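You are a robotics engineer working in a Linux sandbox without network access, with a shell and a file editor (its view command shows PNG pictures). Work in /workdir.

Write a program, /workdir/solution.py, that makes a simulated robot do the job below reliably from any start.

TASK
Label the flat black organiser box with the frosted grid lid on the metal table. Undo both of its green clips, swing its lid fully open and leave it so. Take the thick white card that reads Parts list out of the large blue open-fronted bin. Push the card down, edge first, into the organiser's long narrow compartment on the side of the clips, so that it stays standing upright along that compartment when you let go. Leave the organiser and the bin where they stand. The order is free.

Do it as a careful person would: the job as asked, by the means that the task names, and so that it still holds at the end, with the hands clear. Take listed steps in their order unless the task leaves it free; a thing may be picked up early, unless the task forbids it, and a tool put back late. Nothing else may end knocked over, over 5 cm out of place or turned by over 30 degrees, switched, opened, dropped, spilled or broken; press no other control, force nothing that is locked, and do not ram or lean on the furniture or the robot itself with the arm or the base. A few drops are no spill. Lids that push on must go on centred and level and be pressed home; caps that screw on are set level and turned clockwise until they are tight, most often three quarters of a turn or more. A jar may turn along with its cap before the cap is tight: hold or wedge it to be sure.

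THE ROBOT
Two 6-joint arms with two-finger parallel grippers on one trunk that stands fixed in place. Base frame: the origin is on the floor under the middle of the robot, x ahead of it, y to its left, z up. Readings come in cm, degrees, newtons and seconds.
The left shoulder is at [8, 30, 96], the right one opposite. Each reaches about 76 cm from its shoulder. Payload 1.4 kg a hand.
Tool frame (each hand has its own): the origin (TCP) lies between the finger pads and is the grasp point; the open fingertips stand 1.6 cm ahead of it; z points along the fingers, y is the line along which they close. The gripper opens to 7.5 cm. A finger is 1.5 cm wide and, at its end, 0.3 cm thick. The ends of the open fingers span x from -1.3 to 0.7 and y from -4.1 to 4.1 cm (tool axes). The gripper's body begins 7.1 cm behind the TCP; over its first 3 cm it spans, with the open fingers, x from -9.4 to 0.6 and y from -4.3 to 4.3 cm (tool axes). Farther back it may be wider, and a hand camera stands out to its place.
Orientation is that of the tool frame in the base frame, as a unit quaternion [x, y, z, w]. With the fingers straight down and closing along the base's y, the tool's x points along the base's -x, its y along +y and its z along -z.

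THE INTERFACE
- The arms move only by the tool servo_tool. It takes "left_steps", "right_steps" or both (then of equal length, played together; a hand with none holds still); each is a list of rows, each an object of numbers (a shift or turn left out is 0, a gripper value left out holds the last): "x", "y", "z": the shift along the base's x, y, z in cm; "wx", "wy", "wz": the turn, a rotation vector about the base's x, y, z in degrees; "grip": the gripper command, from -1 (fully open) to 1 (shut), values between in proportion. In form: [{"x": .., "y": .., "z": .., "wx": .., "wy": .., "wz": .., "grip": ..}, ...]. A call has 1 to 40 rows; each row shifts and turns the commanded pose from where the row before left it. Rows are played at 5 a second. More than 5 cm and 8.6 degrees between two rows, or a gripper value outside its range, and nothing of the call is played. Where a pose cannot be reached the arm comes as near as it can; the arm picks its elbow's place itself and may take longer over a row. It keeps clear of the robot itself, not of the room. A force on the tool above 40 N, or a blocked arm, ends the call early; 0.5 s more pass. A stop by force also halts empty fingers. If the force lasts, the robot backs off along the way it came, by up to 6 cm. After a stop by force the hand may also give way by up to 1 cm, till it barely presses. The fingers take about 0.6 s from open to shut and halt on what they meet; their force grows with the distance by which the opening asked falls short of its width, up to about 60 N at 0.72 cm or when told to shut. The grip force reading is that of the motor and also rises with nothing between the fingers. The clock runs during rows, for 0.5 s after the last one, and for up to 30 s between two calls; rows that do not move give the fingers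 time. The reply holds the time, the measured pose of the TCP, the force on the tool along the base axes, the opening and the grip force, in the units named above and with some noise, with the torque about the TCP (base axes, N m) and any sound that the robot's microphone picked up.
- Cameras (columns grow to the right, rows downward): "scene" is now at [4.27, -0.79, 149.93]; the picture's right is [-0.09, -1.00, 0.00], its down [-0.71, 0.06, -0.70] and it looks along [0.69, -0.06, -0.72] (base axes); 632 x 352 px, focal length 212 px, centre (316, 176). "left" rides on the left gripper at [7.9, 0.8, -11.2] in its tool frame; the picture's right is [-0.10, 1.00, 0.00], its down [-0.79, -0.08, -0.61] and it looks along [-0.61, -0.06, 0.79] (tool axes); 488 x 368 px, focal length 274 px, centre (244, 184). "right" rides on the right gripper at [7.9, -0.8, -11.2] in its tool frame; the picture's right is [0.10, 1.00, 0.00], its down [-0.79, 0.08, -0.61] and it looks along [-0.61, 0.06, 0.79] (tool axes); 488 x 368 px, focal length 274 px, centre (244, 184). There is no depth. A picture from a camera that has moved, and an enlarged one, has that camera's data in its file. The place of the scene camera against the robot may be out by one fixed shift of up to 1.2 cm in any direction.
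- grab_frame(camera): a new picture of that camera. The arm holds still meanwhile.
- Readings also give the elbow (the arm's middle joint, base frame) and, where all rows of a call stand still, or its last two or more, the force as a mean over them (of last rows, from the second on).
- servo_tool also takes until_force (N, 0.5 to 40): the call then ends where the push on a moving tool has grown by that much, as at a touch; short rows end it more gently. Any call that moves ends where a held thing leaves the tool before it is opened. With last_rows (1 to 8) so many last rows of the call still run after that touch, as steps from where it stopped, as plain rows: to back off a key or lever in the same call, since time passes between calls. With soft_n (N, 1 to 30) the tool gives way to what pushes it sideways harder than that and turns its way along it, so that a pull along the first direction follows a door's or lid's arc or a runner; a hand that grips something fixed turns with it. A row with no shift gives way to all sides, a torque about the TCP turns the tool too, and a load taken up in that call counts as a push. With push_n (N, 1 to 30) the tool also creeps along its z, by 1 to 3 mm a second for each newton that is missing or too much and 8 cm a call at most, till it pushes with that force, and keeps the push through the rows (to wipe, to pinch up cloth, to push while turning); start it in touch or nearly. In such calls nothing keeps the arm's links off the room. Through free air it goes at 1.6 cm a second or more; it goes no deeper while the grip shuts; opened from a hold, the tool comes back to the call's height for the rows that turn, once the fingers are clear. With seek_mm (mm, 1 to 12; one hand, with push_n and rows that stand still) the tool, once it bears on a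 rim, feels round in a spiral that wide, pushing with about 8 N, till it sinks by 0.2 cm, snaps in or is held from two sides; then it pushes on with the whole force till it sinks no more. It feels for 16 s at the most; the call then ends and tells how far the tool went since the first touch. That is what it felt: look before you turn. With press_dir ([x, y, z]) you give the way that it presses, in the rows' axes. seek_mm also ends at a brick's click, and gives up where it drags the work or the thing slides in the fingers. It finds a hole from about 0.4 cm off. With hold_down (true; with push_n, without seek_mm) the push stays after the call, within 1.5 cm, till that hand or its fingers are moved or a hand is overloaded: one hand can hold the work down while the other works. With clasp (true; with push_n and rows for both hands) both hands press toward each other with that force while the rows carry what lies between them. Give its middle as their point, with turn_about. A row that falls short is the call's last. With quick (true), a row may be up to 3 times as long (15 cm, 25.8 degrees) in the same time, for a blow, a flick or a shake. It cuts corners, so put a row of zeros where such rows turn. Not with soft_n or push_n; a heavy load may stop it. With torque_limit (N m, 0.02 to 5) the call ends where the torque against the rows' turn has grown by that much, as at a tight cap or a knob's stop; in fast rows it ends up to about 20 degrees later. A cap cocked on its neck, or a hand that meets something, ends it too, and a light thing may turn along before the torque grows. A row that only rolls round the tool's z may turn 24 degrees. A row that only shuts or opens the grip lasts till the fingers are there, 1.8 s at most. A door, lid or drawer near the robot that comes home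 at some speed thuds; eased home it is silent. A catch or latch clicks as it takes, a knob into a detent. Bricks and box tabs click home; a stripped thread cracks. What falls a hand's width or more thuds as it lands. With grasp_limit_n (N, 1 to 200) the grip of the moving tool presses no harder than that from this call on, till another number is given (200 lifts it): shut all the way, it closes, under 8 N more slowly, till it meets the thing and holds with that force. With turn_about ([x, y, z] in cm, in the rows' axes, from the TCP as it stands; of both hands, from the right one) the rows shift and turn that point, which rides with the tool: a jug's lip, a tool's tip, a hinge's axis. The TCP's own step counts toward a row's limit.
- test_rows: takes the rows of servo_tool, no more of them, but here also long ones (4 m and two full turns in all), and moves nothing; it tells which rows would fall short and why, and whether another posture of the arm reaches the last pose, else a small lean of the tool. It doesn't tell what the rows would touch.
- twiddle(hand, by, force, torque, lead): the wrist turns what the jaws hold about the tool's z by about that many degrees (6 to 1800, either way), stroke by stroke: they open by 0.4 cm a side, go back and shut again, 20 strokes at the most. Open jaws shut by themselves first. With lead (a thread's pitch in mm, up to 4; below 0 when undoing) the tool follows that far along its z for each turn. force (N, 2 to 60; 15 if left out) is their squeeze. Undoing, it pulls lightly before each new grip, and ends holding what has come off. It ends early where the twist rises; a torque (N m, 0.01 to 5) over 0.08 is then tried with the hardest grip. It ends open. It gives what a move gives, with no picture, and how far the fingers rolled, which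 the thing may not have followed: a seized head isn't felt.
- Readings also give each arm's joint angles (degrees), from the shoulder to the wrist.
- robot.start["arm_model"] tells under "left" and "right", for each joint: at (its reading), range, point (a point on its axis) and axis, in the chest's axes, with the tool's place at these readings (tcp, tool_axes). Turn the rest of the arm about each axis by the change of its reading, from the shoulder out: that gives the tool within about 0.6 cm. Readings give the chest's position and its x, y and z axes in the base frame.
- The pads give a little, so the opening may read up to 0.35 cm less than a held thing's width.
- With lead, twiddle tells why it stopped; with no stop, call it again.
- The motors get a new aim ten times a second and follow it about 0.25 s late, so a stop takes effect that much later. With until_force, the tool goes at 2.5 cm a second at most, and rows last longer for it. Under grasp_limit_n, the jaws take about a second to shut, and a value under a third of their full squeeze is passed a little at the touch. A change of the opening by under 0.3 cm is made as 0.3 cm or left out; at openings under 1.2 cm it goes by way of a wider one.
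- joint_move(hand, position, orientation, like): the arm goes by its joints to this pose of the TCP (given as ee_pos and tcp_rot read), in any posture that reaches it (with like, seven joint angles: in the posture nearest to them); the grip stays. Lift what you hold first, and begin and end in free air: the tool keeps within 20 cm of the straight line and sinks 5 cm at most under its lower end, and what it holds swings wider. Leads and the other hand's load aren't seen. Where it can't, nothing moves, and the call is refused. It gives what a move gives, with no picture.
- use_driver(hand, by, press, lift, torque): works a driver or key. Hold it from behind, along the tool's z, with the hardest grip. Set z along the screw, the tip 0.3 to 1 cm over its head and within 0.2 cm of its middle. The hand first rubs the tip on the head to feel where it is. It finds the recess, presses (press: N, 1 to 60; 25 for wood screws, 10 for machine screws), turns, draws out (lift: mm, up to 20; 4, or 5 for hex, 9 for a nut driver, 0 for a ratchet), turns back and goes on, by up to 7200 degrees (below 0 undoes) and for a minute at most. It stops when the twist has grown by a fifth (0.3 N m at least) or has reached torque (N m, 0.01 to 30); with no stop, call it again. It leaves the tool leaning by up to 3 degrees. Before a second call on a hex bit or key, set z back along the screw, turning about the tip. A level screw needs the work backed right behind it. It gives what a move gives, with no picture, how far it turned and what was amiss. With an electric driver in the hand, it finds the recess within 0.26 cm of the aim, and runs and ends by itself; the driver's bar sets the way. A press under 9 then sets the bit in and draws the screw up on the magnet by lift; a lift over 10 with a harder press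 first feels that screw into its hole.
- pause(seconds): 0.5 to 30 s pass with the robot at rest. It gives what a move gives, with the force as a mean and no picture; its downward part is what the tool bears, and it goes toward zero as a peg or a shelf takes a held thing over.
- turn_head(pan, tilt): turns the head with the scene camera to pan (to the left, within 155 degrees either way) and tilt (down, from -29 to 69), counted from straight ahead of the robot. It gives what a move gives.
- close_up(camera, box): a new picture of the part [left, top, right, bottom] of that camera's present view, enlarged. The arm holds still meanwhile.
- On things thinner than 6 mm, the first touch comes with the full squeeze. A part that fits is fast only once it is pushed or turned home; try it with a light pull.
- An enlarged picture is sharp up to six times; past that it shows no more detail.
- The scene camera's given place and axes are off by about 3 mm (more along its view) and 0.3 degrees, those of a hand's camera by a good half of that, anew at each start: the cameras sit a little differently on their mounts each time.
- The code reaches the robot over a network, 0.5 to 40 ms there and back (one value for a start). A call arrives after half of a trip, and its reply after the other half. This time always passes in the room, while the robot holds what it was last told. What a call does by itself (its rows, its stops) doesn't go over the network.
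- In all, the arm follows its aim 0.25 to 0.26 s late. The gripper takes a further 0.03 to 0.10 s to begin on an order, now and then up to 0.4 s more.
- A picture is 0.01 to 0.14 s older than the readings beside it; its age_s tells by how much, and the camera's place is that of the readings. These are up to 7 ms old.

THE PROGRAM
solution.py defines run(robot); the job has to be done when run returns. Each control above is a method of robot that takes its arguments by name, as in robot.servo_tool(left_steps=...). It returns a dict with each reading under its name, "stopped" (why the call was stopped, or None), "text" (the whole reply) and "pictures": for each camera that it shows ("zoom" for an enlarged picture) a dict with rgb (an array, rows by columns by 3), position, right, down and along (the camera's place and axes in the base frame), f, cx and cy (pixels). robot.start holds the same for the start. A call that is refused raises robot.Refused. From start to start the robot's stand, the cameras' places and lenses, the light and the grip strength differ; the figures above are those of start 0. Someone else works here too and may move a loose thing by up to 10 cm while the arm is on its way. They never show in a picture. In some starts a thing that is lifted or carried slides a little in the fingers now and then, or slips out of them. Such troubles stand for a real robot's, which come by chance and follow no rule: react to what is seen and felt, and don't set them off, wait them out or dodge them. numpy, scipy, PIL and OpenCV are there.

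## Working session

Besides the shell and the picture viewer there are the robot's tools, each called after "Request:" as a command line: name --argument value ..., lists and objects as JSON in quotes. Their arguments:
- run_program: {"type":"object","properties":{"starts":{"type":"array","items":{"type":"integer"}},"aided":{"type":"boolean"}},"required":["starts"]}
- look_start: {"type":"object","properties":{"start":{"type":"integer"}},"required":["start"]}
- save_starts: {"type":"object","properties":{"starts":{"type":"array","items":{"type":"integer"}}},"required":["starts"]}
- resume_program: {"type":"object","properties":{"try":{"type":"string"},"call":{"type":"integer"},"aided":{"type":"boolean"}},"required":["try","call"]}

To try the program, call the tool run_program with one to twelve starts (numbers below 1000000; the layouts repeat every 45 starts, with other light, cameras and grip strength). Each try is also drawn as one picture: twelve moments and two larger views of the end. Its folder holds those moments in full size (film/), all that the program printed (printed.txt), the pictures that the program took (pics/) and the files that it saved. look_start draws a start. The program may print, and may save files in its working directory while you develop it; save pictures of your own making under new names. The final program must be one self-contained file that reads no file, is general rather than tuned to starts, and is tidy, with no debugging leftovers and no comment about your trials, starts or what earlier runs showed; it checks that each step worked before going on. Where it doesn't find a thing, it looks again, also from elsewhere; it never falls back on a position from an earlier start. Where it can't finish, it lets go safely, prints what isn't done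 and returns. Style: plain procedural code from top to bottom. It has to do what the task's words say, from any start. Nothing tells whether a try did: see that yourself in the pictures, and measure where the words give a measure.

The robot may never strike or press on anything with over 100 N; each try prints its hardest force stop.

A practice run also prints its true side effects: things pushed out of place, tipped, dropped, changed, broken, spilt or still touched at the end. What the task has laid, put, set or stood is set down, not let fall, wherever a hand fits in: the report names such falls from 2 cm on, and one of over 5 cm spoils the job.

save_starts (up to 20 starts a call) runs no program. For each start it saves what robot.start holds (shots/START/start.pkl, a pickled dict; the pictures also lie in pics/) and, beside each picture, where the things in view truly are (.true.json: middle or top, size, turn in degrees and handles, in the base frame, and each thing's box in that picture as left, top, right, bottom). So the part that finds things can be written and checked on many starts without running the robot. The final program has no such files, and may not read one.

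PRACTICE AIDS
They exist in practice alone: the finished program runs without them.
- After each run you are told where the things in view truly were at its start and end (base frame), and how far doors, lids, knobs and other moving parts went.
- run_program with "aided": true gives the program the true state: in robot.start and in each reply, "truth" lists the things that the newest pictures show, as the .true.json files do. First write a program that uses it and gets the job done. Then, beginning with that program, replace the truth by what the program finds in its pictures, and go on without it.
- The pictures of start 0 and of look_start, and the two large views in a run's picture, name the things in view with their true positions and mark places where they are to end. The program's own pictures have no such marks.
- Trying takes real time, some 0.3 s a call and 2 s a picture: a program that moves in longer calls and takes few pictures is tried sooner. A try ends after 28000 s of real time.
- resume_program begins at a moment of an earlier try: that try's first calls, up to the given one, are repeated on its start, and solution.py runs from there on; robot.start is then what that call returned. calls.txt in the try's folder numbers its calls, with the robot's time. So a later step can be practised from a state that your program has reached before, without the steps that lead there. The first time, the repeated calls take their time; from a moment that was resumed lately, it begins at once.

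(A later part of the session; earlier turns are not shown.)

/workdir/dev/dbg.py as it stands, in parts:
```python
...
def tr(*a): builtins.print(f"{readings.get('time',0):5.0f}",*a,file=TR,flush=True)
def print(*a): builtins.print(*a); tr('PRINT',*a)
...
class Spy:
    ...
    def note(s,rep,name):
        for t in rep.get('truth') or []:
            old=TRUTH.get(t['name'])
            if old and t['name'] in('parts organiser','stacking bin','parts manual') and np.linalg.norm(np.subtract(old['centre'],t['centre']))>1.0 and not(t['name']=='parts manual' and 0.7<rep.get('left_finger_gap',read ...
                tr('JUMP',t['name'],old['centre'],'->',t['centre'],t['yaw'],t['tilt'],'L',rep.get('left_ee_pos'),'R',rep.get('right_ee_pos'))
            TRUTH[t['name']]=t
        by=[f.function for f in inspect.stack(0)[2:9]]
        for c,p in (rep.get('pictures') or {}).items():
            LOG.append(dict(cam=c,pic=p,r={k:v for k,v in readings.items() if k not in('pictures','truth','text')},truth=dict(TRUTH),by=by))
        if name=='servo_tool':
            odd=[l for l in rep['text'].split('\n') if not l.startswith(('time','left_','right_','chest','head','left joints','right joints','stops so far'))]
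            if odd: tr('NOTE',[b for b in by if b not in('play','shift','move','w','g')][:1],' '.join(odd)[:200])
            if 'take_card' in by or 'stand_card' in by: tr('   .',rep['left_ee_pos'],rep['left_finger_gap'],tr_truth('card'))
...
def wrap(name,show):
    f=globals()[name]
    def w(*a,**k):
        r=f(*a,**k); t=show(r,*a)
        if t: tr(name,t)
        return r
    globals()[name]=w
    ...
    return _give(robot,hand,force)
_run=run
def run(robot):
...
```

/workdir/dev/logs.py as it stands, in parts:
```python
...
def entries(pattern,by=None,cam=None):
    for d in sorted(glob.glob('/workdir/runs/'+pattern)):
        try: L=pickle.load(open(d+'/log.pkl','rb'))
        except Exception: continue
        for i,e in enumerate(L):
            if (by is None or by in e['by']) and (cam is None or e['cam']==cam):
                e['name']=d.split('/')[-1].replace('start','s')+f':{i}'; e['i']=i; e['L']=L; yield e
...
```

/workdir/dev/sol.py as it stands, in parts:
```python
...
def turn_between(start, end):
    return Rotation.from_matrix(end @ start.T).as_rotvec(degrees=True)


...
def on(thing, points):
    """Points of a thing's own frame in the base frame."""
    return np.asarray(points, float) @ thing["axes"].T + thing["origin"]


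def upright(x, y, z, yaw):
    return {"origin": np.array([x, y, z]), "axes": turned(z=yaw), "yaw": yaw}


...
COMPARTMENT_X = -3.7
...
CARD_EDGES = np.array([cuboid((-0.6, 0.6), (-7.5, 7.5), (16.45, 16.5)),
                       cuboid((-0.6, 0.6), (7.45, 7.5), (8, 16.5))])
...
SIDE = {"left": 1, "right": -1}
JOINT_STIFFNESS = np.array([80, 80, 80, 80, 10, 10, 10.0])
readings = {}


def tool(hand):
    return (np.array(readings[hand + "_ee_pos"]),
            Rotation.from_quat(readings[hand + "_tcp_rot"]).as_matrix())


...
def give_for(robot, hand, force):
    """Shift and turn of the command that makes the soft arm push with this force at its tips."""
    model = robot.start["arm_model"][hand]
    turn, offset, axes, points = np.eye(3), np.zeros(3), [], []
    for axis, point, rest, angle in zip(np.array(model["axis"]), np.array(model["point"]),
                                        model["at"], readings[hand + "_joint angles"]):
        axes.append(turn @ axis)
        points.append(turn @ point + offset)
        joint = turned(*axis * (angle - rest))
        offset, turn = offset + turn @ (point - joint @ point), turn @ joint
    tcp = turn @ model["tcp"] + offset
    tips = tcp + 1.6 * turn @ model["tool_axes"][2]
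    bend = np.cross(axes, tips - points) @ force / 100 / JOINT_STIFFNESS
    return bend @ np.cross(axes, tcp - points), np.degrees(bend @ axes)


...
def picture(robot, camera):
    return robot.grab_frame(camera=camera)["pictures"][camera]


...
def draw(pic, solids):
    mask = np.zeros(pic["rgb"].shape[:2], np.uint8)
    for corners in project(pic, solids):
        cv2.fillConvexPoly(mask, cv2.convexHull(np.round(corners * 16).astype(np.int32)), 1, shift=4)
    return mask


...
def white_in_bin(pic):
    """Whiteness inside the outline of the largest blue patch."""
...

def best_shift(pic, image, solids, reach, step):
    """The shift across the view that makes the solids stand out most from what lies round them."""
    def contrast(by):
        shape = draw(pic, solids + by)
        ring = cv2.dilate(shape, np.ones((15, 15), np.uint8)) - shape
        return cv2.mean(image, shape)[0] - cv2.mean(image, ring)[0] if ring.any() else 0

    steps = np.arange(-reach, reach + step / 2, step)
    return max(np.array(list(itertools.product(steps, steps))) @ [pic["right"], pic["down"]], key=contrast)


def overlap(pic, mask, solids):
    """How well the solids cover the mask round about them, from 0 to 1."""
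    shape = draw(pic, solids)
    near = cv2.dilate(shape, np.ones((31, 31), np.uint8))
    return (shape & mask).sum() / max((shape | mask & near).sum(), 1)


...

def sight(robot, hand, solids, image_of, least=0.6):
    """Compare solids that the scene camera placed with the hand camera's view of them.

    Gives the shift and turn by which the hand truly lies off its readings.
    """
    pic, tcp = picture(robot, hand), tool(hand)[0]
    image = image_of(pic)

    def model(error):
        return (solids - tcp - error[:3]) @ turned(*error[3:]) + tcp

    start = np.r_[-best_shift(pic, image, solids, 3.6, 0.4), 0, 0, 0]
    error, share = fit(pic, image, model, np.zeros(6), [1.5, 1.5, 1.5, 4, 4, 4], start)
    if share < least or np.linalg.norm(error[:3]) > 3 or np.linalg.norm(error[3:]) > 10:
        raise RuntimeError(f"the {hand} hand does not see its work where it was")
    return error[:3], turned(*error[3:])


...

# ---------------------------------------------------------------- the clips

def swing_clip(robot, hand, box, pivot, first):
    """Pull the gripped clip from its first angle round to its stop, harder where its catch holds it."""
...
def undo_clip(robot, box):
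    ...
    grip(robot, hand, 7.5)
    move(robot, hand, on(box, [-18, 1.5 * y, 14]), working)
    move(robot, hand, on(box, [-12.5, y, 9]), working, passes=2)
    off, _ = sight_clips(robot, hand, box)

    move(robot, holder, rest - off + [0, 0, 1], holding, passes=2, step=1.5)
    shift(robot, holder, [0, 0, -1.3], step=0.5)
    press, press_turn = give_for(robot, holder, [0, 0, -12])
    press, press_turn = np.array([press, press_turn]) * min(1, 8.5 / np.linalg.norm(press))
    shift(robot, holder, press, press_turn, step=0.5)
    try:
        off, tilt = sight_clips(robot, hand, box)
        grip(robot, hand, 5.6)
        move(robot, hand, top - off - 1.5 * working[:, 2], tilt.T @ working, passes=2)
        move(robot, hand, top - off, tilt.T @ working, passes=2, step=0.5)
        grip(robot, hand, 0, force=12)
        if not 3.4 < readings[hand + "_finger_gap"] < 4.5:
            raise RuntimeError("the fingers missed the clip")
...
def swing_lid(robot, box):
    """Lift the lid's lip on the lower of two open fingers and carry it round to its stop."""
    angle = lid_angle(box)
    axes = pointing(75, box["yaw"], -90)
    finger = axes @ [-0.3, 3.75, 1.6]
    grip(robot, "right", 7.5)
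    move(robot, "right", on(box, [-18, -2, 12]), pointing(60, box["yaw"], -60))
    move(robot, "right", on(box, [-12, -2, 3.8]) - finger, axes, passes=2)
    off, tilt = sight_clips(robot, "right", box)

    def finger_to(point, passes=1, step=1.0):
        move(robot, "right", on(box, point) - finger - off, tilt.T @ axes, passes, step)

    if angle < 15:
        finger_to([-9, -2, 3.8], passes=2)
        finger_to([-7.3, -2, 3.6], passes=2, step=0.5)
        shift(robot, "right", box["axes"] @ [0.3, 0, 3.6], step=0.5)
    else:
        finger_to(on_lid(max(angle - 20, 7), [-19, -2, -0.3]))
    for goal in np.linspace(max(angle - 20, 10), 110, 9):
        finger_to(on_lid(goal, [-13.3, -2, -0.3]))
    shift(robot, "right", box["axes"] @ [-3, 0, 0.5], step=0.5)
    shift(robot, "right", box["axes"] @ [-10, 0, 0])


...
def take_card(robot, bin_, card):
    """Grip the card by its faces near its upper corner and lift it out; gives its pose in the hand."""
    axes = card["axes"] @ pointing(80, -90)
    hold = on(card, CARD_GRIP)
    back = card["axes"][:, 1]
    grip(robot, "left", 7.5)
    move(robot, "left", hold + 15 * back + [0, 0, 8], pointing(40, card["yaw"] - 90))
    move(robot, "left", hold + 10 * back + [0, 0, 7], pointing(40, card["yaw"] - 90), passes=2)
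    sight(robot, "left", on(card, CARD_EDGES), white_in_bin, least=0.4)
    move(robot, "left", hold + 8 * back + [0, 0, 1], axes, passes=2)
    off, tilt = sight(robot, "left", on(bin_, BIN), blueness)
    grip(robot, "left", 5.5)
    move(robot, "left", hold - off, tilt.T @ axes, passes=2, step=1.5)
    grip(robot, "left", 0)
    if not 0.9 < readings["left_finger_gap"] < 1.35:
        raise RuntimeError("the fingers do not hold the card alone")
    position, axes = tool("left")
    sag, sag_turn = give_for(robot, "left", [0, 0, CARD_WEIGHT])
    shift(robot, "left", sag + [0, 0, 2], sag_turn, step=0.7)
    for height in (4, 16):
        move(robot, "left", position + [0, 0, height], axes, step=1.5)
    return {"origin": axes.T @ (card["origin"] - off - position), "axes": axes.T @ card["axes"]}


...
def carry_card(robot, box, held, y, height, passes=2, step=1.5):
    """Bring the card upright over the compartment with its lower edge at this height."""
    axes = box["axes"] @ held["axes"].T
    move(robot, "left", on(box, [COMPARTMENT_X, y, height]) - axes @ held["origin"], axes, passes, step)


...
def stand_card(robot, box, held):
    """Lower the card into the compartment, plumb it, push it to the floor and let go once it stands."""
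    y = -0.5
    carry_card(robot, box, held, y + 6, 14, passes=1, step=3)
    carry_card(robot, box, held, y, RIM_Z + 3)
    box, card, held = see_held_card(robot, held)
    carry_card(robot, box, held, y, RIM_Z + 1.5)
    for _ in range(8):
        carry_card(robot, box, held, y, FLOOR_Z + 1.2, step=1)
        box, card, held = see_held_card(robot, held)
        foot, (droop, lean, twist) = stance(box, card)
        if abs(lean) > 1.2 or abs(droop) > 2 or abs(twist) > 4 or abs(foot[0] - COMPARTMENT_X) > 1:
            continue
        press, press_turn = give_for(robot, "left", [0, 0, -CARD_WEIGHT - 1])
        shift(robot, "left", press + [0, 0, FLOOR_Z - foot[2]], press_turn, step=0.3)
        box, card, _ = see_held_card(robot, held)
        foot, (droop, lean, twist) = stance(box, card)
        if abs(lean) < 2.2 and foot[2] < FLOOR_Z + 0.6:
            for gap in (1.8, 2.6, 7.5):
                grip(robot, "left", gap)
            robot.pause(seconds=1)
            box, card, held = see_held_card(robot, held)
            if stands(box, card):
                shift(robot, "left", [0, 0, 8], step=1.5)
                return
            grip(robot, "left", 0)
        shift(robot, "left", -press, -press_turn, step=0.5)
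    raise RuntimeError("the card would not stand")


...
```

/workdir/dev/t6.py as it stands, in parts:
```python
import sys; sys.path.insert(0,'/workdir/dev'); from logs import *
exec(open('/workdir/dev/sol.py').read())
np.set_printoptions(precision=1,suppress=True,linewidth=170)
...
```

```bash
cd /workdir; python - <<'E'
s=open('dev/sol.py').read()
s=s.replace('''    """Shift and turn of the command that makes the soft arm push with this force at its tips."""''','''    """Shift and turn of the command that makes the soft arm push with this force at its tips.

    The push is cut down where the arm would lag so far that it counts as blocked.
    """''')
s=s.replace('''    return bend @ np.cross(axes, tcp - points), np.degrees(bend @ axes)''','''    give = np.array([bend @ np.cross(axes, tcp - points), np.degrees(bend @ axes)])
    return give * min(1, MOST_GIVE / np.linalg.norm(give[0]))''')
s=s.replace('''10, 10, 10.0])
''','''10, 10, 10.0])
MOST_GIVE = 6.2
''')
s=s.replace('''    press, press_turn = np.array([press, press_turn]) * min(1, 8.5 / np.linalg.norm(press))
''','')
a=s.index('def best_shift'); b=s.index('def overlap')
s=s[:a]+'''def contrast(pic, image, solids):
    """How much brighter the image is on the solids than round about them."""
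    shape = draw(pic, solids)
    ring = cv2.dilate(shape, np.ones((15, 15), np.uint8)) - shape
    return cv2.mean(image, shape)[0] - cv2.mean(image, ring)[0] if ring.any() else 0


def best_shift(pic, image, solids, reach, step):
    """The shift across the view at which the solids have the most contrast."""
    steps = np.arange(-reach, reach + step / 2, step)
    shifts = np.array(list(itertools.product(steps, steps))) @ [pic["right"], pic["down"]]
    return max(shifts, key=lambda by: contrast(pic, image, solids + by))


'''+s[b:]
s=s.replace('def sight(robot, hand, solids, image_of, least=0.6):','def sight(robot, hand, solids, image_of):').replace('share < least or','share < 0.6 or')
s=s.replace('''    sight(robot, "left", on(card, CARD_EDGES), white_in_bin, least=0.4)
''','''    confirm_card(robot, card)
''')
s=s.replace('''

# ---------------------------------------------------------------- the clips''','''

def confirm_card(robot, card):
    """Make sure that the left hand's camera shows the card's white edge where it was."""
    pic, edges = picture(robot, "left"), on(card, CARD_EDGES)
    image = white_in_bin(pic)
    if contrast(pic, image, edges + best_shift(pic, image, edges, 2.4, 0.3)) < 40:
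        raise RuntimeError("the card is no longer where it was")


# ---------------------------------------------------------------- the clips''')
s=s.replace('on(box, [COMPARTMENT_X, y, height])','on(box, [COMPARTMENT_X + 0.6, y, height])')
s=s.replace('abs(foot[0] - COMPARTMENT_X) > 1:','abs(foot[0] - COMPARTMENT_X) > 1.4:')
s=s.replace('max(angle - 20, 10), 110, 9','max(angle - 20, 10), 108, 9')
open('dev/sol.py','w').write(s)
d=open('dev/dbg.py').read()
d=d.replace("_run=run","""wrap('see_held_card',lambda r,robot,held:f"moved in hand {r[1]['axes'].T@tool('left')[1]@(r[2]['origin']-held['origin'])} {r[1]['axes'].T@tool('left')[1]@turn_between(held['axes'],r[2]['axes'])}")
_con=contrast
def contrast(*a):
    r=_con(*a)
    if inspect.currentframe().f_back.f_code.co_name=='confirm_card': tr('confirm',round(r))
    return r
_run=run""")
d=d.replace("if old and t['name'] in('parts organiser','stacking bin','parts manual') and","if old and 'centre' in t and 'near org' not in t['name'] and")
open('dev/dbg.py','w').write(d)
E
cat > dev/t4.py <<'E'
import sys; sys.path.insert(0,'/workdir/dev'); from logs import *
exec(open('/workdir/dev/sol.py').read())
for e in entries('02[12]_start*','take_card','left'):
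    if e['L'][e['i']-1]['cam']!='zoom': continue
    pic=e['pic']; t=e['truth']['parts manual']['centre']; im=white_in_bin(pic); o=[]
    for dy in (0,3,5,-4):
        ed=on(upright(t[0],t[1]+dy,85.9,90),CARD_EDGES); o.append(round(contrast(pic,im,ed+best_shift(pic,im,ed,2.4,.3))))
    print(e['name'],o)
E
python dev/t4.py; cat dev/sol.py dev/dbg.py > solution.py
```

```text
021_s1:17 [94, 92, 2, 6]
021_s3:17 [138, 130, 9, 14]
021_s3:22 [133, 126, 8, 13]
021_s3:27 [127, 123, 8, 12]
021_s3:32 [139, 129, 9, 13]
021_s4:17 [105, 4, 5, 11]
022_s10:17 [100, 100, 5, 17]
022_s11:17 [105, 10, 6, 14]
022_s3:17 [135, 128, 8, 13]
022_s5:17 [100, 99, 4, 6]
022_s7:17 [133, 3, 5, 17]
022_s9:17 [111, 5, 7, 18]
```

Request:
run_program --starts '[6,8,12,13,14,15,16,17,18,19,20,21]' --aided true

```text
start 6: the program crashed; ended at 11 s after 8 calls; force stops 0; side effects: none; picture: runs/024_start6/film.png
truly, at the start (base frame, cm): near organiser front clip middle [45.7, -23.0, 89.3], turned to 0.0 degrees (shut 0.0, open 75.0); near organiser rear clip middle [45.7, -7.0, 89.3], turned to 0.0 degrees (shut 0.0, open 75.0); near organiser lid middle [53.6, -15.0, 90.4], turned to -0.0 degrees (shut 0.0, open 105.0); parts manual middle [56.0, 8.9, 93.6], turned -90.0 degrees; parts organiser middle [54.0, -15.0, 87.5], turned 0.0 degrees; stacking bin middle [56.0, 17.0, 91.2], turned -90.0 degrees; front pull cord middle [73.7, -22.5, 86.1]; cabinet latch middle [42.6, 54.7, 59.5], turned to -0.0 degrees (shut 0.0, open 90.0); lid pull block middle [78.5, -21.2, 86.8], turned -90.0 degrees; rear pull cord middle [80.5, -21.0, 86.2]; control cabinet door middle [43.0, 32.1, 47.0], turned to 0.0 degrees (shut 0.0, open 115.0)
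truly, at the end (base frame, cm): near organiser front clip middle [45.7, -23.0, 89.3], turned to 0.0 degrees (shut 0.0, open 75.0); near organiser rear clip middle [45.7, -7.0, 89.3], turned to 0.0 degrees (shut 0.0, open 75.0); near organiser lid middle [53.6, -15.0, 90.4], turned to -0.0 degrees (shut 0.0, open 105.0); parts manual middle [56.0, 8.9, 93.6], turned -90.0 degrees; parts organiser middle [54.0, -15.0, 87.5], turned 0.0 degrees; front pull cord middle [73.7, -22.5, 86.1]; lid pull block middle [78.5, -21.2, 86.8], turned -90.0 degrees; rear pull cord middle [80.5, -21.0, 86.2]; stacking bin middle [56.0, 17.0, 91.2], turned -90.0 degrees; waffle iron lid middle [84.5, -39.6, 92.5], turned to -0.0 degrees (shut 0.0, open 100.0); browning dial middle [85.5, -39.6, 95.4], turned to 0.0 degrees (shut 0.0, open 240.0); paper towel middle [90.4, -16.9, 85.1], its own corners [[71.0, -3.4, 85.2], [71.0, -30.4, 85.1], [109.9, -30.3, 85.0], [109.6, -3.4, 85.4]], 100% lying open; waffle iron middle [84.9, -39.6, 87.7], turned -90.0 degrees; batter tub middle [85.8, 3.7, 89.5], turned -90.0 degrees; paper towel middle [87.8, -39.0, 85.0], its own corners [[70.8, -28.0, 85.0], [70.8, -50.0, 85.0], [104.8, -50.0, 85.0], [104.8, -28.0, 85.0]], 100% lying open
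truly, parts that move: near organiser front clip turns from 0 (shut) to 75 (open) degrees: 0 at the start, 0 to 0 on the way, 0 at the end; near organiser rear clip turns from 0 (shut) to 75 (open) degrees: 0 at the start, 0 to 0 on the way, 0 at the end; near organiser lid turns from 0 (shut) to 105 (open) degrees: -0 at the start, -0 to -0 on the way, -0 at the end; cabinet latch turns from 0 (shut) to 90 (open) degrees: -0 at the start, -0 to -0 on the way, -0 at the end; control cabinet door turns from 0 (shut) to 115 (open) degrees: 0 at the start, 0 to 0 on the way, 0 at the end; waffle iron lid turns from 0 (shut) to 100 (open) degrees: -0 at the start, -0 to -0 on the way, -0 at the end; browning dial turns from 0 (shut) to 240 (open) degrees: 0 at the start, 0 to 0 on the way, 0 at the end
Traceback (most recent call last):
  File "solution.py", line 768, in run
    try: _run(Spy(robot))
         ~~~~^^^^^^^^^^^^
  File "solution.py", line 699, in run
    box = work_until(robot, find_organiser(robot), clips_undone, undo_clip, tries=7)
  File "solution.py", line 688, in work_until
    step(robot, box)
    ~~~~^^^^^^^^^^^^
  File "solution.py", line 522, in undo_clip
    move(robot, holder, rest + [0, 0, 4], holding)
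    ~~~~^^^^^^^^^^^^^^^^^^^^^^^^^^^^^^^^^^^^^^^^^^
  File "solution.py", line 111, in move
    shift(robot, hand, position - now, turn_between(now_axes, axes), step)
    ~~~~~^^^^^^^^^^^^^^^^^^^^^^^^^^^^^^^^^^^^^^^^^^^^^^^^^^^^^^^^^^^^^^^^^
  File "solution.py", line 104, in shift
    play(robot, hand, [row] * min(40, count - first))
    ~~~~^^^^^^^^^^^^^^^^^^^^^^^^^^^^^^^^^^^^^^^^^^^^^
  File "solution.py", line 95, in play
    readings.update(robot.servo_tool(**{hand + "_steps": rows}, **options))
                    ~~~~~~~~~~~~~~~~^^^^^^^^^^^^^^^^^^^^^^^^^^^^^^^^^^^^^^
  File "solution.py", line 736, in g
    rep=f(**k); s.note(rep,n); return rep
                ~~~~~~^^^^^^^
  File "solution.py", line 724, in note
    tr('JUMP',t['name'],old['centre'],'->',t['centre'],t['yaw'],t['tilt'],'L',rep.get('left_ee_pos'),'R',rep.get('right_ee_pos'))
                                                       ~^^^^^^^
KeyError: 'yaw'

start 8: the program crashed; ended at 11 s after 8 calls; force stops 0; side effects: none; picture: runs/024_start8/film.png
truly, at the start (base frame, cm): near organiser front clip middle [50.7, -18.0, 89.3], turned to 0.0 degrees (shut 0.0, open 75.0); near organiser rear clip middle [50.7, -2.0, 89.3], turned to 0.0 degrees (shut 0.0, open 75.0); near organiser lid middle [58.6, -10.0, 90.4], turned to -0.0 degrees (shut 0.0, open 105.0); parts manual middle [61.0, 13.9, 93.6], turned -90.0 degrees; near organiser compartment top [55.3, -10.0, 85.4], turned 0.0 degrees; stacking bin middle [61.0, 22.0, 91.2], turned -90.0 degrees; parts organiser middle [59.0, -10.0, 87.5], turned 0.0 degrees; front pull cord middle [78.7, -17.5, 86.1]; cabinet latch middle [47.6, 59.7, 59.5], turned to -0.0 degrees (shut 0.0, open 90.0); control cabinet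 door middle [48.0, 37.1, 47.0], turned to 0.0 degrees (shut 0.0, open 115.0); round flask middle [81.8, 39.5, 91.8], turned -90.0 degrees
truly, at the end (base frame, cm): near organiser front clip middle [50.7, -18.0, 89.3], turned to 0.0 degrees (shut 0.0, open 75.0); near organiser rear clip middle [50.7, -2.0, 89.3], turned to 0.0 degrees (shut 0.0, open 75.0); near organiser lid middle [58.6, -10.0, 90.4], turned to -0.0 degrees (shut 0.0, open 105.0); parts manual middle [61.0, 13.9, 93.6], turned -90.0 degrees; parts organiser middle [59.0, -10.0, 87.5], turned 0.0 degrees; front pull cord middle [78.7, -17.5, 86.1]; lid pull block middle [83.5, -16.2, 86.8], turned -90.0 degrees; rear pull cord middle [85.5, -16.0, 86.2]; stacking bin middle [61.0, 22.0, 91.2], turned -90.0 degrees; waffle iron lid middle [89.5, -34.6, 92.5], turned to -0.0 degrees (shut 0.0, open 100.0); browning dial middle [90.5, -34.6, 95.4], turned to 0.0 degrees (shut 0.0, open 240.0); waffle iron middle [89.9, -34.6, 87.7], turned -90.0 degrees; paper towel middle [95.4, -11.9, 85.1], its own corners [[76.0, 1.6, 85.2], [76.0, -25.4, 85.1], [114.9, -25.3, 85.0], [114.6, 1.6, 85.4]], 100% lying open; batter tub middle [90.8, 8.7, 89.5], turned -90.0 degrees; paper towel middle [92.8, -34.0, 85.0], its own corners [[75.8, -23.0, 85.0], [75.8, -45.0, 85.0], [109.8, -45.0, 85.0], [109.8, -23.0, 85.0]], 100% lying open
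truly, parts that move: near organiser front clip turns from 0 (shut) to 75 (open) degrees: 0 at the start, 0 to 0 on the way, 0 at the end; near organiser rear clip turns from 0 (shut) to 75 (open) degrees: 0 at the start, 0 to 0 on the way, 0 at the end; near organiser lid turns from 0 (shut) to 105 (open) degrees: -0 at the start, -0 to -0 on the way, -0 at the end; cabinet latch turns from 0 (shut) to 90 (open) degrees: -0 at the start, -0 to -0 on the way, -0 at the end; control cabinet door turns from 0 (shut) to 115 (open) degrees: 0 at the start, 0 to 0 on the way, 0 at the end; waffle iron lid turns from 0 (shut) to 100 (open) degrees: -0 at the start, -0 to -0 on the way, -0 at the end; browning dial turns from 0 (shut) to 240 (open) degrees: 0 at the start, 0 to 0 on the way, 0 at the end
Traceback (most recent call last):
  File "solution.py", line 768, in run
    try: _run(Spy(robot))
         ~~~~^^^^^^^^^^^^
  File "solution.py", line 699, in run
    box = work_until(robot, find_organiser(robot), clips_undone, undo_clip, tries=7)
  File "solution.py", line 688, in work_until
    step(robot, box)
    ~~~~^^^^^^^^^^^^
  File "solution.py", line 522, in undo_clip
    move(robot, holder, rest + [0, 0, 4], holding)
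    ~~~~^^^^^^^^^^^^^^^^^^^^^^^^^^^^^^^^^^^^^^^^^^
  File "solution.py", line 111, in move
    shift(robot, hand, position - now, turn_between(now_axes, axes), step)
    ~~~~~^^^^^^^^^^^^^^^^^^^^^^^^^^^^^^^^^^^^^^^^^^^^^^^^^^^^^^^^^^^^^^^^^
  File "solution.py", line 104, in shift
    play(robot, hand, [row] * min(40, count - first))
    ~~~~^^^^^^^^^^^^^^^^^^^^^^^^^^^^^^^^^^^^^^^^^^^^^
  File "solution.py", line 95, in play
    readings.update(robot.servo_tool(**{hand + "_steps": rows}, **options))
                    ~~~~~~~~~~~~~~~~^^^^^^^^^^^^^^^^^^^^^^^^^^^^^^^^^^^^^^
  File "solution.py", line 736, in g
    rep=f(**k); s.note(rep,n); return rep
                ~~~~~~^^^^^^^
  File "solution.py", line 724, in note
    tr('JUMP',t['name'],old['centre'],'->',t['centre'],t['yaw'],t['tilt'],'L',rep.get('left_ee_pos'),'R',rep.get('right_ee_pos'))
                                                       ~^^^^^^^
KeyError: 'yaw'

start 12: the program crashed; ended at 11 s after 8 calls; force stops 0; side effects: none; picture: runs/024_start12/film.png
truly, at the start (base frame, cm): near organiser front clip middle [45.7, -18.0, 89.3], turned to 0.0 degrees (shut 0.0, open 75.0); near organiser rear clip middle [45.7, -2.0, 89.3], turned to 0.0 degrees (shut 0.0, open 75.0); near organiser lid middle [53.6, -10.0, 90.4], turned to -0.0 degrees (shut 0.0, open 105.0); parts manual middle [56.0, 13.9, 93.6], turned -90.0 degrees; near organiser compartment top [50.3, -10.0, 85.4], turned 0.0 degrees; parts organiser middle [54.0, -10.0, 87.5], turned 0.0 degrees; stacking bin middle [56.0, 22.0, 91.2], turned -90.0 degrees; front pull cord middle [73.7, -17.5, 86.1]; lid pull block middle [78.5, -16.2, 86.8], turned -90.0 degrees; cabinet latch middle [42.6, 59.7,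 59.5], turned to -0.0 degrees (shut 0.0, open 90.0); rear pull cord middle [80.5, -16.0, 86.2]; control cabinet door middle [43.0, 37.1, 47.0], turned to 0.0 degrees (shut 0.0, open 115.0)
truly, at the end (base frame, cm): near organiser front clip middle [45.7, -18.0, 89.3], turned to 0.0 degrees (shut 0.0, open 75.0); near organiser rear clip middle [45.7, -2.0, 89.3], turned to 0.0 degrees (shut 0.0, open 75.0); near organiser lid middle [53.6, -10.0, 90.4], turned to -0.0 degrees (shut 0.0, open 105.0); parts manual middle [56.0, 13.9, 93.6], turned -90.0 degrees; parts organiser middle [54.0, -10.0, 87.5], turned 0.0 degrees; front pull cord middle [73.7, -17.5, 86.1]; lid pull block middle [78.5, -16.2, 86.8], turned -90.0 degrees; rear pull cord middle [80.5, -16.0, 86.2]; stacking bin middle [56.0, 22.0, 91.2], turned -90.0 degrees; waffle iron lid middle [84.5, -34.6, 92.5], turned to -0.0 degrees (shut 0.0, open 100.0); browning dial middle [85.5, -34.6, 95.4], turned to 0.0 degrees (shut 0.0, open 240.0); waffle iron middle [84.9, -34.6, 87.7], turned -90.0 degrees; paper towel middle [90.4, -11.9, 85.1], its own corners [[71.0, 1.6, 85.2], [71.0, -25.4, 85.1], [109.9, -25.3, 85.0], [109.6, 1.6, 85.4]], 100% lying open; batter tub middle [85.8, 8.7, 89.5], turned -90.0 degrees; paper towel middle [87.8, -34.0, 85.0], its own corners [[70.8, -23.0, 85.0], [70.8, -45.0, 85.0], [104.8, -45.0, 85.0], [104.8, -23.0, 85.0]], 100% lying open
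truly, parts that move: near organiser front clip turns from 0 (shut) to 75 (open) degrees: 0 at the start, 0 to 0 on the way, 0 at the end; near organiser rear clip turns from 0 (shut) to 75 (open) degrees: 0 at the start, 0 to 0 on the way, 0 at the end; near organiser lid turns from 0 (shut) to 105 (open) degrees: -0 at the start, -0 to -0 on the way, -0 at the end; cabinet latch turns from 0 (shut) to 90 (open) degrees: -0 at the start, -0 to -0 on the way, -0 at the end; control cabinet door turns from 0 (shut) to 115 (open) degrees: 0 at the start, 0 to 0 on the way, 0 at the end; waffle iron lid turns from 0 (shut) to 100 (open) degrees: -0 at the start, -0 to -0 on the way, -0 at the end; browning dial turns from 0 (shut) to 240 (open) degrees: 0 at the start, 0 to 0 on the way, 0 at the end
Traceback (most recent call last):
  File "solution.py", line 768, in run
    try: _run(Spy(robot))
         ~~~~^^^^^^^^^^^^
  File "solution.py", line 699, in run
    box = work_until(robot, find_organiser(robot), clips_undone, undo_clip, tries=7)
  File "solution.py", line 688, in work_until
    step(robot, box)
    ~~~~^^^^^^^^^^^^
  File "solution.py", line 522, in undo_clip
    move(robot, holder, rest + [0, 0, 4], holding)
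    ~~~~^^^^^^^^^^^^^^^^^^^^^^^^^^^^^^^^^^^^^^^^^^
  File "solution.py", line 111, in move
    shift(robot, hand, position - now, turn_between(now_axes, axes), step)
    ~~~~~^^^^^^^^^^^^^^^^^^^^^^^^^^^^^^^^^^^^^^^^^^^^^^^^^^^^^^^^^^^^^^^^^
  File "solution.py", line 104, in shift
    play(robot, hand, [row] * min(40, count - first))
    ~~~~^^^^^^^^^^^^^^^^^^^^^^^^^^^^^^^^^^^^^^^^^^^^^
  File "solution.py", line 95, in play
    readings.update(robot.servo_tool(**{hand + "_steps": rows}, **options))
                    ~~~~~~~~~~~~~~~~^^^^^^^^^^^^^^^^^^^^^^^^^^^^^^^^^^^^^^
  File "solution.py", line 736, in g
    rep=f(**k); s.note(rep,n); return rep
                ~~~~~~^^^^^^^
  File "solution.py", line 724, in note
    tr('JUMP',t['name'],old['centre'],'->',t['centre'],t['yaw'],t['tilt'],'L',rep.get('left_ee_pos'),'R',rep.get('right_ee_pos'))
                                                       ~^^^^^^^
KeyError: 'yaw'

start 13: the program crashed; ended at 11 s after 8 calls; force stops 0; side effects: none; picture: runs/024_start13/film.png
truly, at the start (base frame, cm): near organiser front clip middle [50.7, -18.0, 89.3], turned to 0.0 degrees (shut 0.0, open 75.0); near organiser rear clip middle [50.7, -2.0, 89.3], turned to 0.0 degrees (shut 0.0, open 75.0); near organiser lid middle [58.6, -10.0, 90.4], turned to -0.0 degrees (shut 0.0, open 105.0); parts manual middle [61.0, 13.9, 93.6], turned -90.0 degrees; near organiser compartment top [55.3, -10.0, 85.4], turned 0.0 degrees; stacking bin middle [61.0, 22.0, 91.2], turned -90.0 degrees; parts organiser middle [59.0, -10.0, 87.5], turned 0.0 degrees; front pull cord middle [78.7, -17.5, 86.1]; cabinet latch middle [47.6, 59.7, 59.5], turned to -0.0 degrees (shut 0.0, open 90.0); control cabinet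 door middle [48.0, 37.1, 47.0], turned to 0.0 degrees (shut 0.0, open 115.0); round flask middle [81.8, 39.5, 91.8], turned -90.0 degrees
truly, at the end (base frame, cm): near organiser front clip middle [50.7, -18.0, 89.3], turned to 0.0 degrees (shut 0.0, open 75.0); near organiser rear clip middle [50.7, -2.0, 89.3], turned to 0.0 degrees (shut 0.0, open 75.0); near organiser lid middle [58.6, -10.0, 90.4], turned to -0.0 degrees (shut 0.0, open 105.0); parts manual middle [61.0, 13.9, 93.6], turned -90.0 degrees; parts organiser middle [59.0, -10.0, 87.5], turned 0.0 degrees; front pull cord middle [78.7, -17.5, 86.1]; lid pull block middle [83.5, -16.2, 86.8], turned -90.0 degrees; rear pull cord middle [85.5, -16.0, 86.2]; stacking bin middle [61.0, 22.0, 91.2], turned -90.0 degrees; waffle iron lid middle [89.5, -34.6, 92.5], turned to -0.0 degrees (shut 0.0, open 100.0); browning dial middle [90.5, -34.6, 95.4], turned to 0.0 degrees (shut 0.0, open 240.0); waffle iron middle [89.9, -34.6, 87.7], turned -90.0 degrees; paper towel middle [95.4, -11.9, 85.1], its own corners [[76.0, 1.6, 85.2], [76.0, -25.4, 85.1], [114.9, -25.3, 85.0], [114.6, 1.6, 85.4]], 100% lying open; batter tub middle [90.8, 8.7, 89.5], turned -90.0 degrees; paper towel middle [92.8, -34.0, 85.0], its own corners [[75.8, -23.0, 85.0], [75.8, -45.0, 85.0], [109.8, -45.0, 85.0], [109.8, -23.0, 85.0]], 100% lying open
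truly, parts that move: near organiser front clip turns from 0 (shut) to 75 (open) degrees: 0 at the start, 0 to 0 on the way, 0 at the end; near organiser rear clip turns from 0 (shut) to 75 (open) degrees: 0 at the start, 0 to 0 on the way, 0 at the end; near organiser lid turns from 0 (shut) to 105 (open) degrees: -0 at the start, -0 to -0 on the way, -0 at the end; cabinet latch turns from 0 (shut) to 90 (open) degrees: -0 at the start, -0 to -0 on the way, -0 at the end; control cabinet door turns from 0 (shut) to 115 (open) degrees: 0 at the start, 0 to 0 on the way, 0 at the end; waffle iron lid turns from 0 (shut) to 100 (open) degrees: -0 at the start, -0 to -0 on the way, -0 at the end; browning dial turns from 0 (shut) to 240 (open) degrees: 0 at the start, 0 to 0 on the way, 0 at the end
Traceback (most recent call last):
  File "solution.py", line 768, in run
    try: _run(Spy(robot))
         ~~~~^^^^^^^^^^^^
  File "solution.py", line 699, in run
    box = work_until(robot, find_organiser(robot), clips_undone, undo_clip, tries=7)
  File "solution.py", line 688, in work_until
    step(robot, box)
    ~~~~^^^^^^^^^^^^
  File "solution.py", line 522, in undo_clip
    move(robot, holder, rest + [0, 0, 4], holding)
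    ~~~~^^^^^^^^^^^^^^^^^^^^^^^^^^^^^^^^^^^^^^^^^^
  File "solution.py", line 111, in move
    shift(robot, hand, position - now, turn_between(now_axes, axes), step)
    ~~~~~^^^^^^^^^^^^^^^^^^^^^^^^^^^^^^^^^^^^^^^^^^^^^^^^^^^^^^^^^^^^^^^^^
  File "solution.py", line 104, in shift
    play(robot, hand, [row] * min(40, count - first))
    ~~~~^^^^^^^^^^^^^^^^^^^^^^^^^^^^^^^^^^^^^^^^^^^^^
  File "solution.py", line 95, in play
    readings.update(robot.servo_tool(**{hand + "_steps": rows}, **options))
                    ~~~~~~~~~~~~~~~~^^^^^^^^^^^^^^^^^^^^^^^^^^^^^^^^^^^^^^
  File "solution.py", line 736, in g
    rep=f(**k); s.note(rep,n); return rep
                ~~~~~~^^^^^^^
  File "solution.py", line 724, in note
    tr('JUMP',t['name'],old['centre'],'->',t['centre'],t['yaw'],t['tilt'],'L',rep.get('left_ee_pos'),'R',rep.get('right_ee_pos'))
                                                       ~^^^^^^^
KeyError: 'yaw'

start 14: the program crashed; ended at 11 s after 8 calls; force stops 0; side effects: none; picture: runs/024_start14/film.png
truly, at the start (base frame, cm): near organiser front clip middle [40.7, -18.0, 89.3], turned to 0.0 degrees (shut 0.0, open 75.0); near organiser rear clip middle [40.7, -2.0, 89.3], turned to 0.0 degrees (shut 0.0, open 75.0); near organiser lid middle [48.6, -10.0, 90.4], turned to -0.0 degrees (shut 0.0, open 105.0); parts manual middle [51.0, 13.9, 93.6], turned -90.0 degrees; parts organiser middle [49.0, -10.0, 87.5], turned 0.0 degrees; stacking bin middle [51.1, 22.0, 91.2], turned -90.0 degrees; front pull cord middle [68.7, -17.5, 86.1]; lid pull block middle [73.5, -16.2, 86.8], turned -90.0 degrees; rear pull cord middle [75.5, -16.0, 86.2]; waffle iron lid middle [79.5, -34.6, 92.5], turned to -0.0 degrees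 (shut 0.0, open 100.0); waffle iron middle [79.9, -34.6, 87.7], turned -90.0 degrees; browning dial middle [80.5, -34.6, 95.4], turned to 0.0 degrees (shut 0.0, open 240.0); round flask middle [71.8, 39.5, 91.8], turned -90.0 degrees; cabinet latch middle [37.6, 59.7, 59.5], turned to -0.0 degrees (shut 0.0, open 90.0); control cabinet door middle [38.0, 37.1, 47.0], turned to 0.0 degrees (shut 0.0, open 115.0); paper towel middle [82.8, -34.0, 85.0], its own corners [[65.8, -23.0, 85.0], [65.8, -45.0, 85.0], [99.8, -45.0, 85.0], [99.8, -23.0, 85.0]], 100% lying open
truly, at the end (base frame, cm): near organiser front clip middle [40.7, -18.0, 89.3], turned to 0.0 degrees (shut 0.0, open 75.0); near organiser rear clip middle [40.7, -2.0, 89.3], turned to 0.0 degrees (shut 0.0, open 75.0); near organiser lid middle [48.6, -10.0, 90.4], turned to -0.0 degrees (shut 0.0, open 105.0); parts manual middle [51.0, 13.9, 93.6], turned -90.0 degrees; parts organiser middle [49.0, -10.0, 87.5], turned 0.0 degrees; front pull cord middle [68.7, -17.5, 86.1]; lid pull block middle [73.5, -16.2, 86.8], turned -90.0 degrees; rear pull cord middle [75.5, -16.0, 86.2]; stacking bin middle [51.1, 22.0, 91.2], turned -90.0 degrees; waffle iron lid middle [79.5, -34.6, 92.5], turned to -0.0 degrees (shut 0.0, open 100.0); browning dial middle [80.5, -34.6, 95.4], turned to 0.0 degrees (shut 0.0, open 240.0); waffle iron middle [79.9, -34.6, 87.7], turned -90.0 degrees; paper towel middle [85.4, -11.9, 85.1], its own corners [[66.0, 1.6, 85.2], [66.0, -25.4, 85.1], [104.9, -25.3, 85.0], [104.6, 1.6, 85.4]], 100% lying open; batter tub middle [80.8, 8.7, 89.5], turned -90.0 degrees; paper towel middle [82.8, -34.0, 85.0], its own corners [[65.8, -23.0, 85.0], [65.8, -45.0, 85.0], [99.8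, -45.0, 85.0], [99.8, -23.0, 85.0]], 100% lying open
truly, parts that move: near organiser front clip turns from 0 (shut) to 75 (open) degrees: 0 at the start, 0 to 0 on the way, 0 at the end; near organiser rear clip turns from 0 (shut) to 75 (open) degrees: 0 at the start, 0 to 0 on the way, 0 at the end; near organiser lid turns from 0 (shut) to 105 (open) degrees: -0 at the start, -0 to -0 on the way, -0 at the end; waffle iron lid turns from 0 (shut) to 100 (open) degrees: -0 at the start, -0 to -0 on the way, -0 at the end; browning dial turns from 0 (shut) to 240 (open) degrees: 0 at the start, 0 to 0 on the way, 0 at the end; cabinet latch turns from 0 (shut) to 90 (open) degrees: -0 at the start, -0 to -0 on the way, -0 at the end; control cabinet door turns from 0 (shut) to 115 (open) degrees: 0 at the start, 0 to 0 on the way, 0 at the end
Traceback (most recent call last):
  File "solution.py", line 768, in run
    try: _run(Spy(robot))
         ~~~~^^^^^^^^^^^^
  File "solution.py", line 699, in run
    box = work_until(robot, find_organiser(robot), clips_undone, undo_clip, tries=7)
  File "solution.py", line 688, in work_until
    step(robot, box)
    ~~~~^^^^^^^^^^^^
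  File "solution.py", line 522, in undo_clip
    move(robot, holder, rest + [0, 0, 4], holding)
    ~~~~^^^^^^^^^^^^^^^^^^^^^^^^^^^^^^^^^^^^^^^^^^
  File "solution.py", line 111, in move
    shift(robot, hand, position - now, turn_between(now_axes, axes), step)
    ~~~~~^^^^^^^^^^^^^^^^^^^^^^^^^^^^^^^^^^^^^^^^^^^^^^^^^^^^^^^^^^^^^^^^^
  File "solution.py", line 104, in shift
    play(robot, hand, [row] * min(40, count - first))
    ~~~~^^^^^^^^^^^^^^^^^^^^^^^^^^^^^^^^^^^^^^^^^^^^^
  File "solution.py", line 95, in play
    readings.update(robot.servo_tool(**{hand + "_steps": rows}, **options))
                    ~~~~~~~~~~~~~~~~^^^^^^^^^^^^^^^^^^^^^^^^^^^^^^^^^^^^^^
  File "solution.py", line 736, in g
    rep=f(**k); s.note(rep,n); return rep
                ~~~~~~^^^^^^^
  File "solution.py", line 724, in note
    tr('JUMP',t['name'],old['centre'],'->',t['centre'],t['yaw'],t['tilt'],'L',rep.get('left_ee_pos'),'R',rep.get('right_ee_pos'))
                                                       ~^^^^^^^
KeyError: 'yaw'

start 15: the program crashed; ended at 11 s after 8 calls; force stops 0; side effects: none; picture: runs/024_start15/film.png
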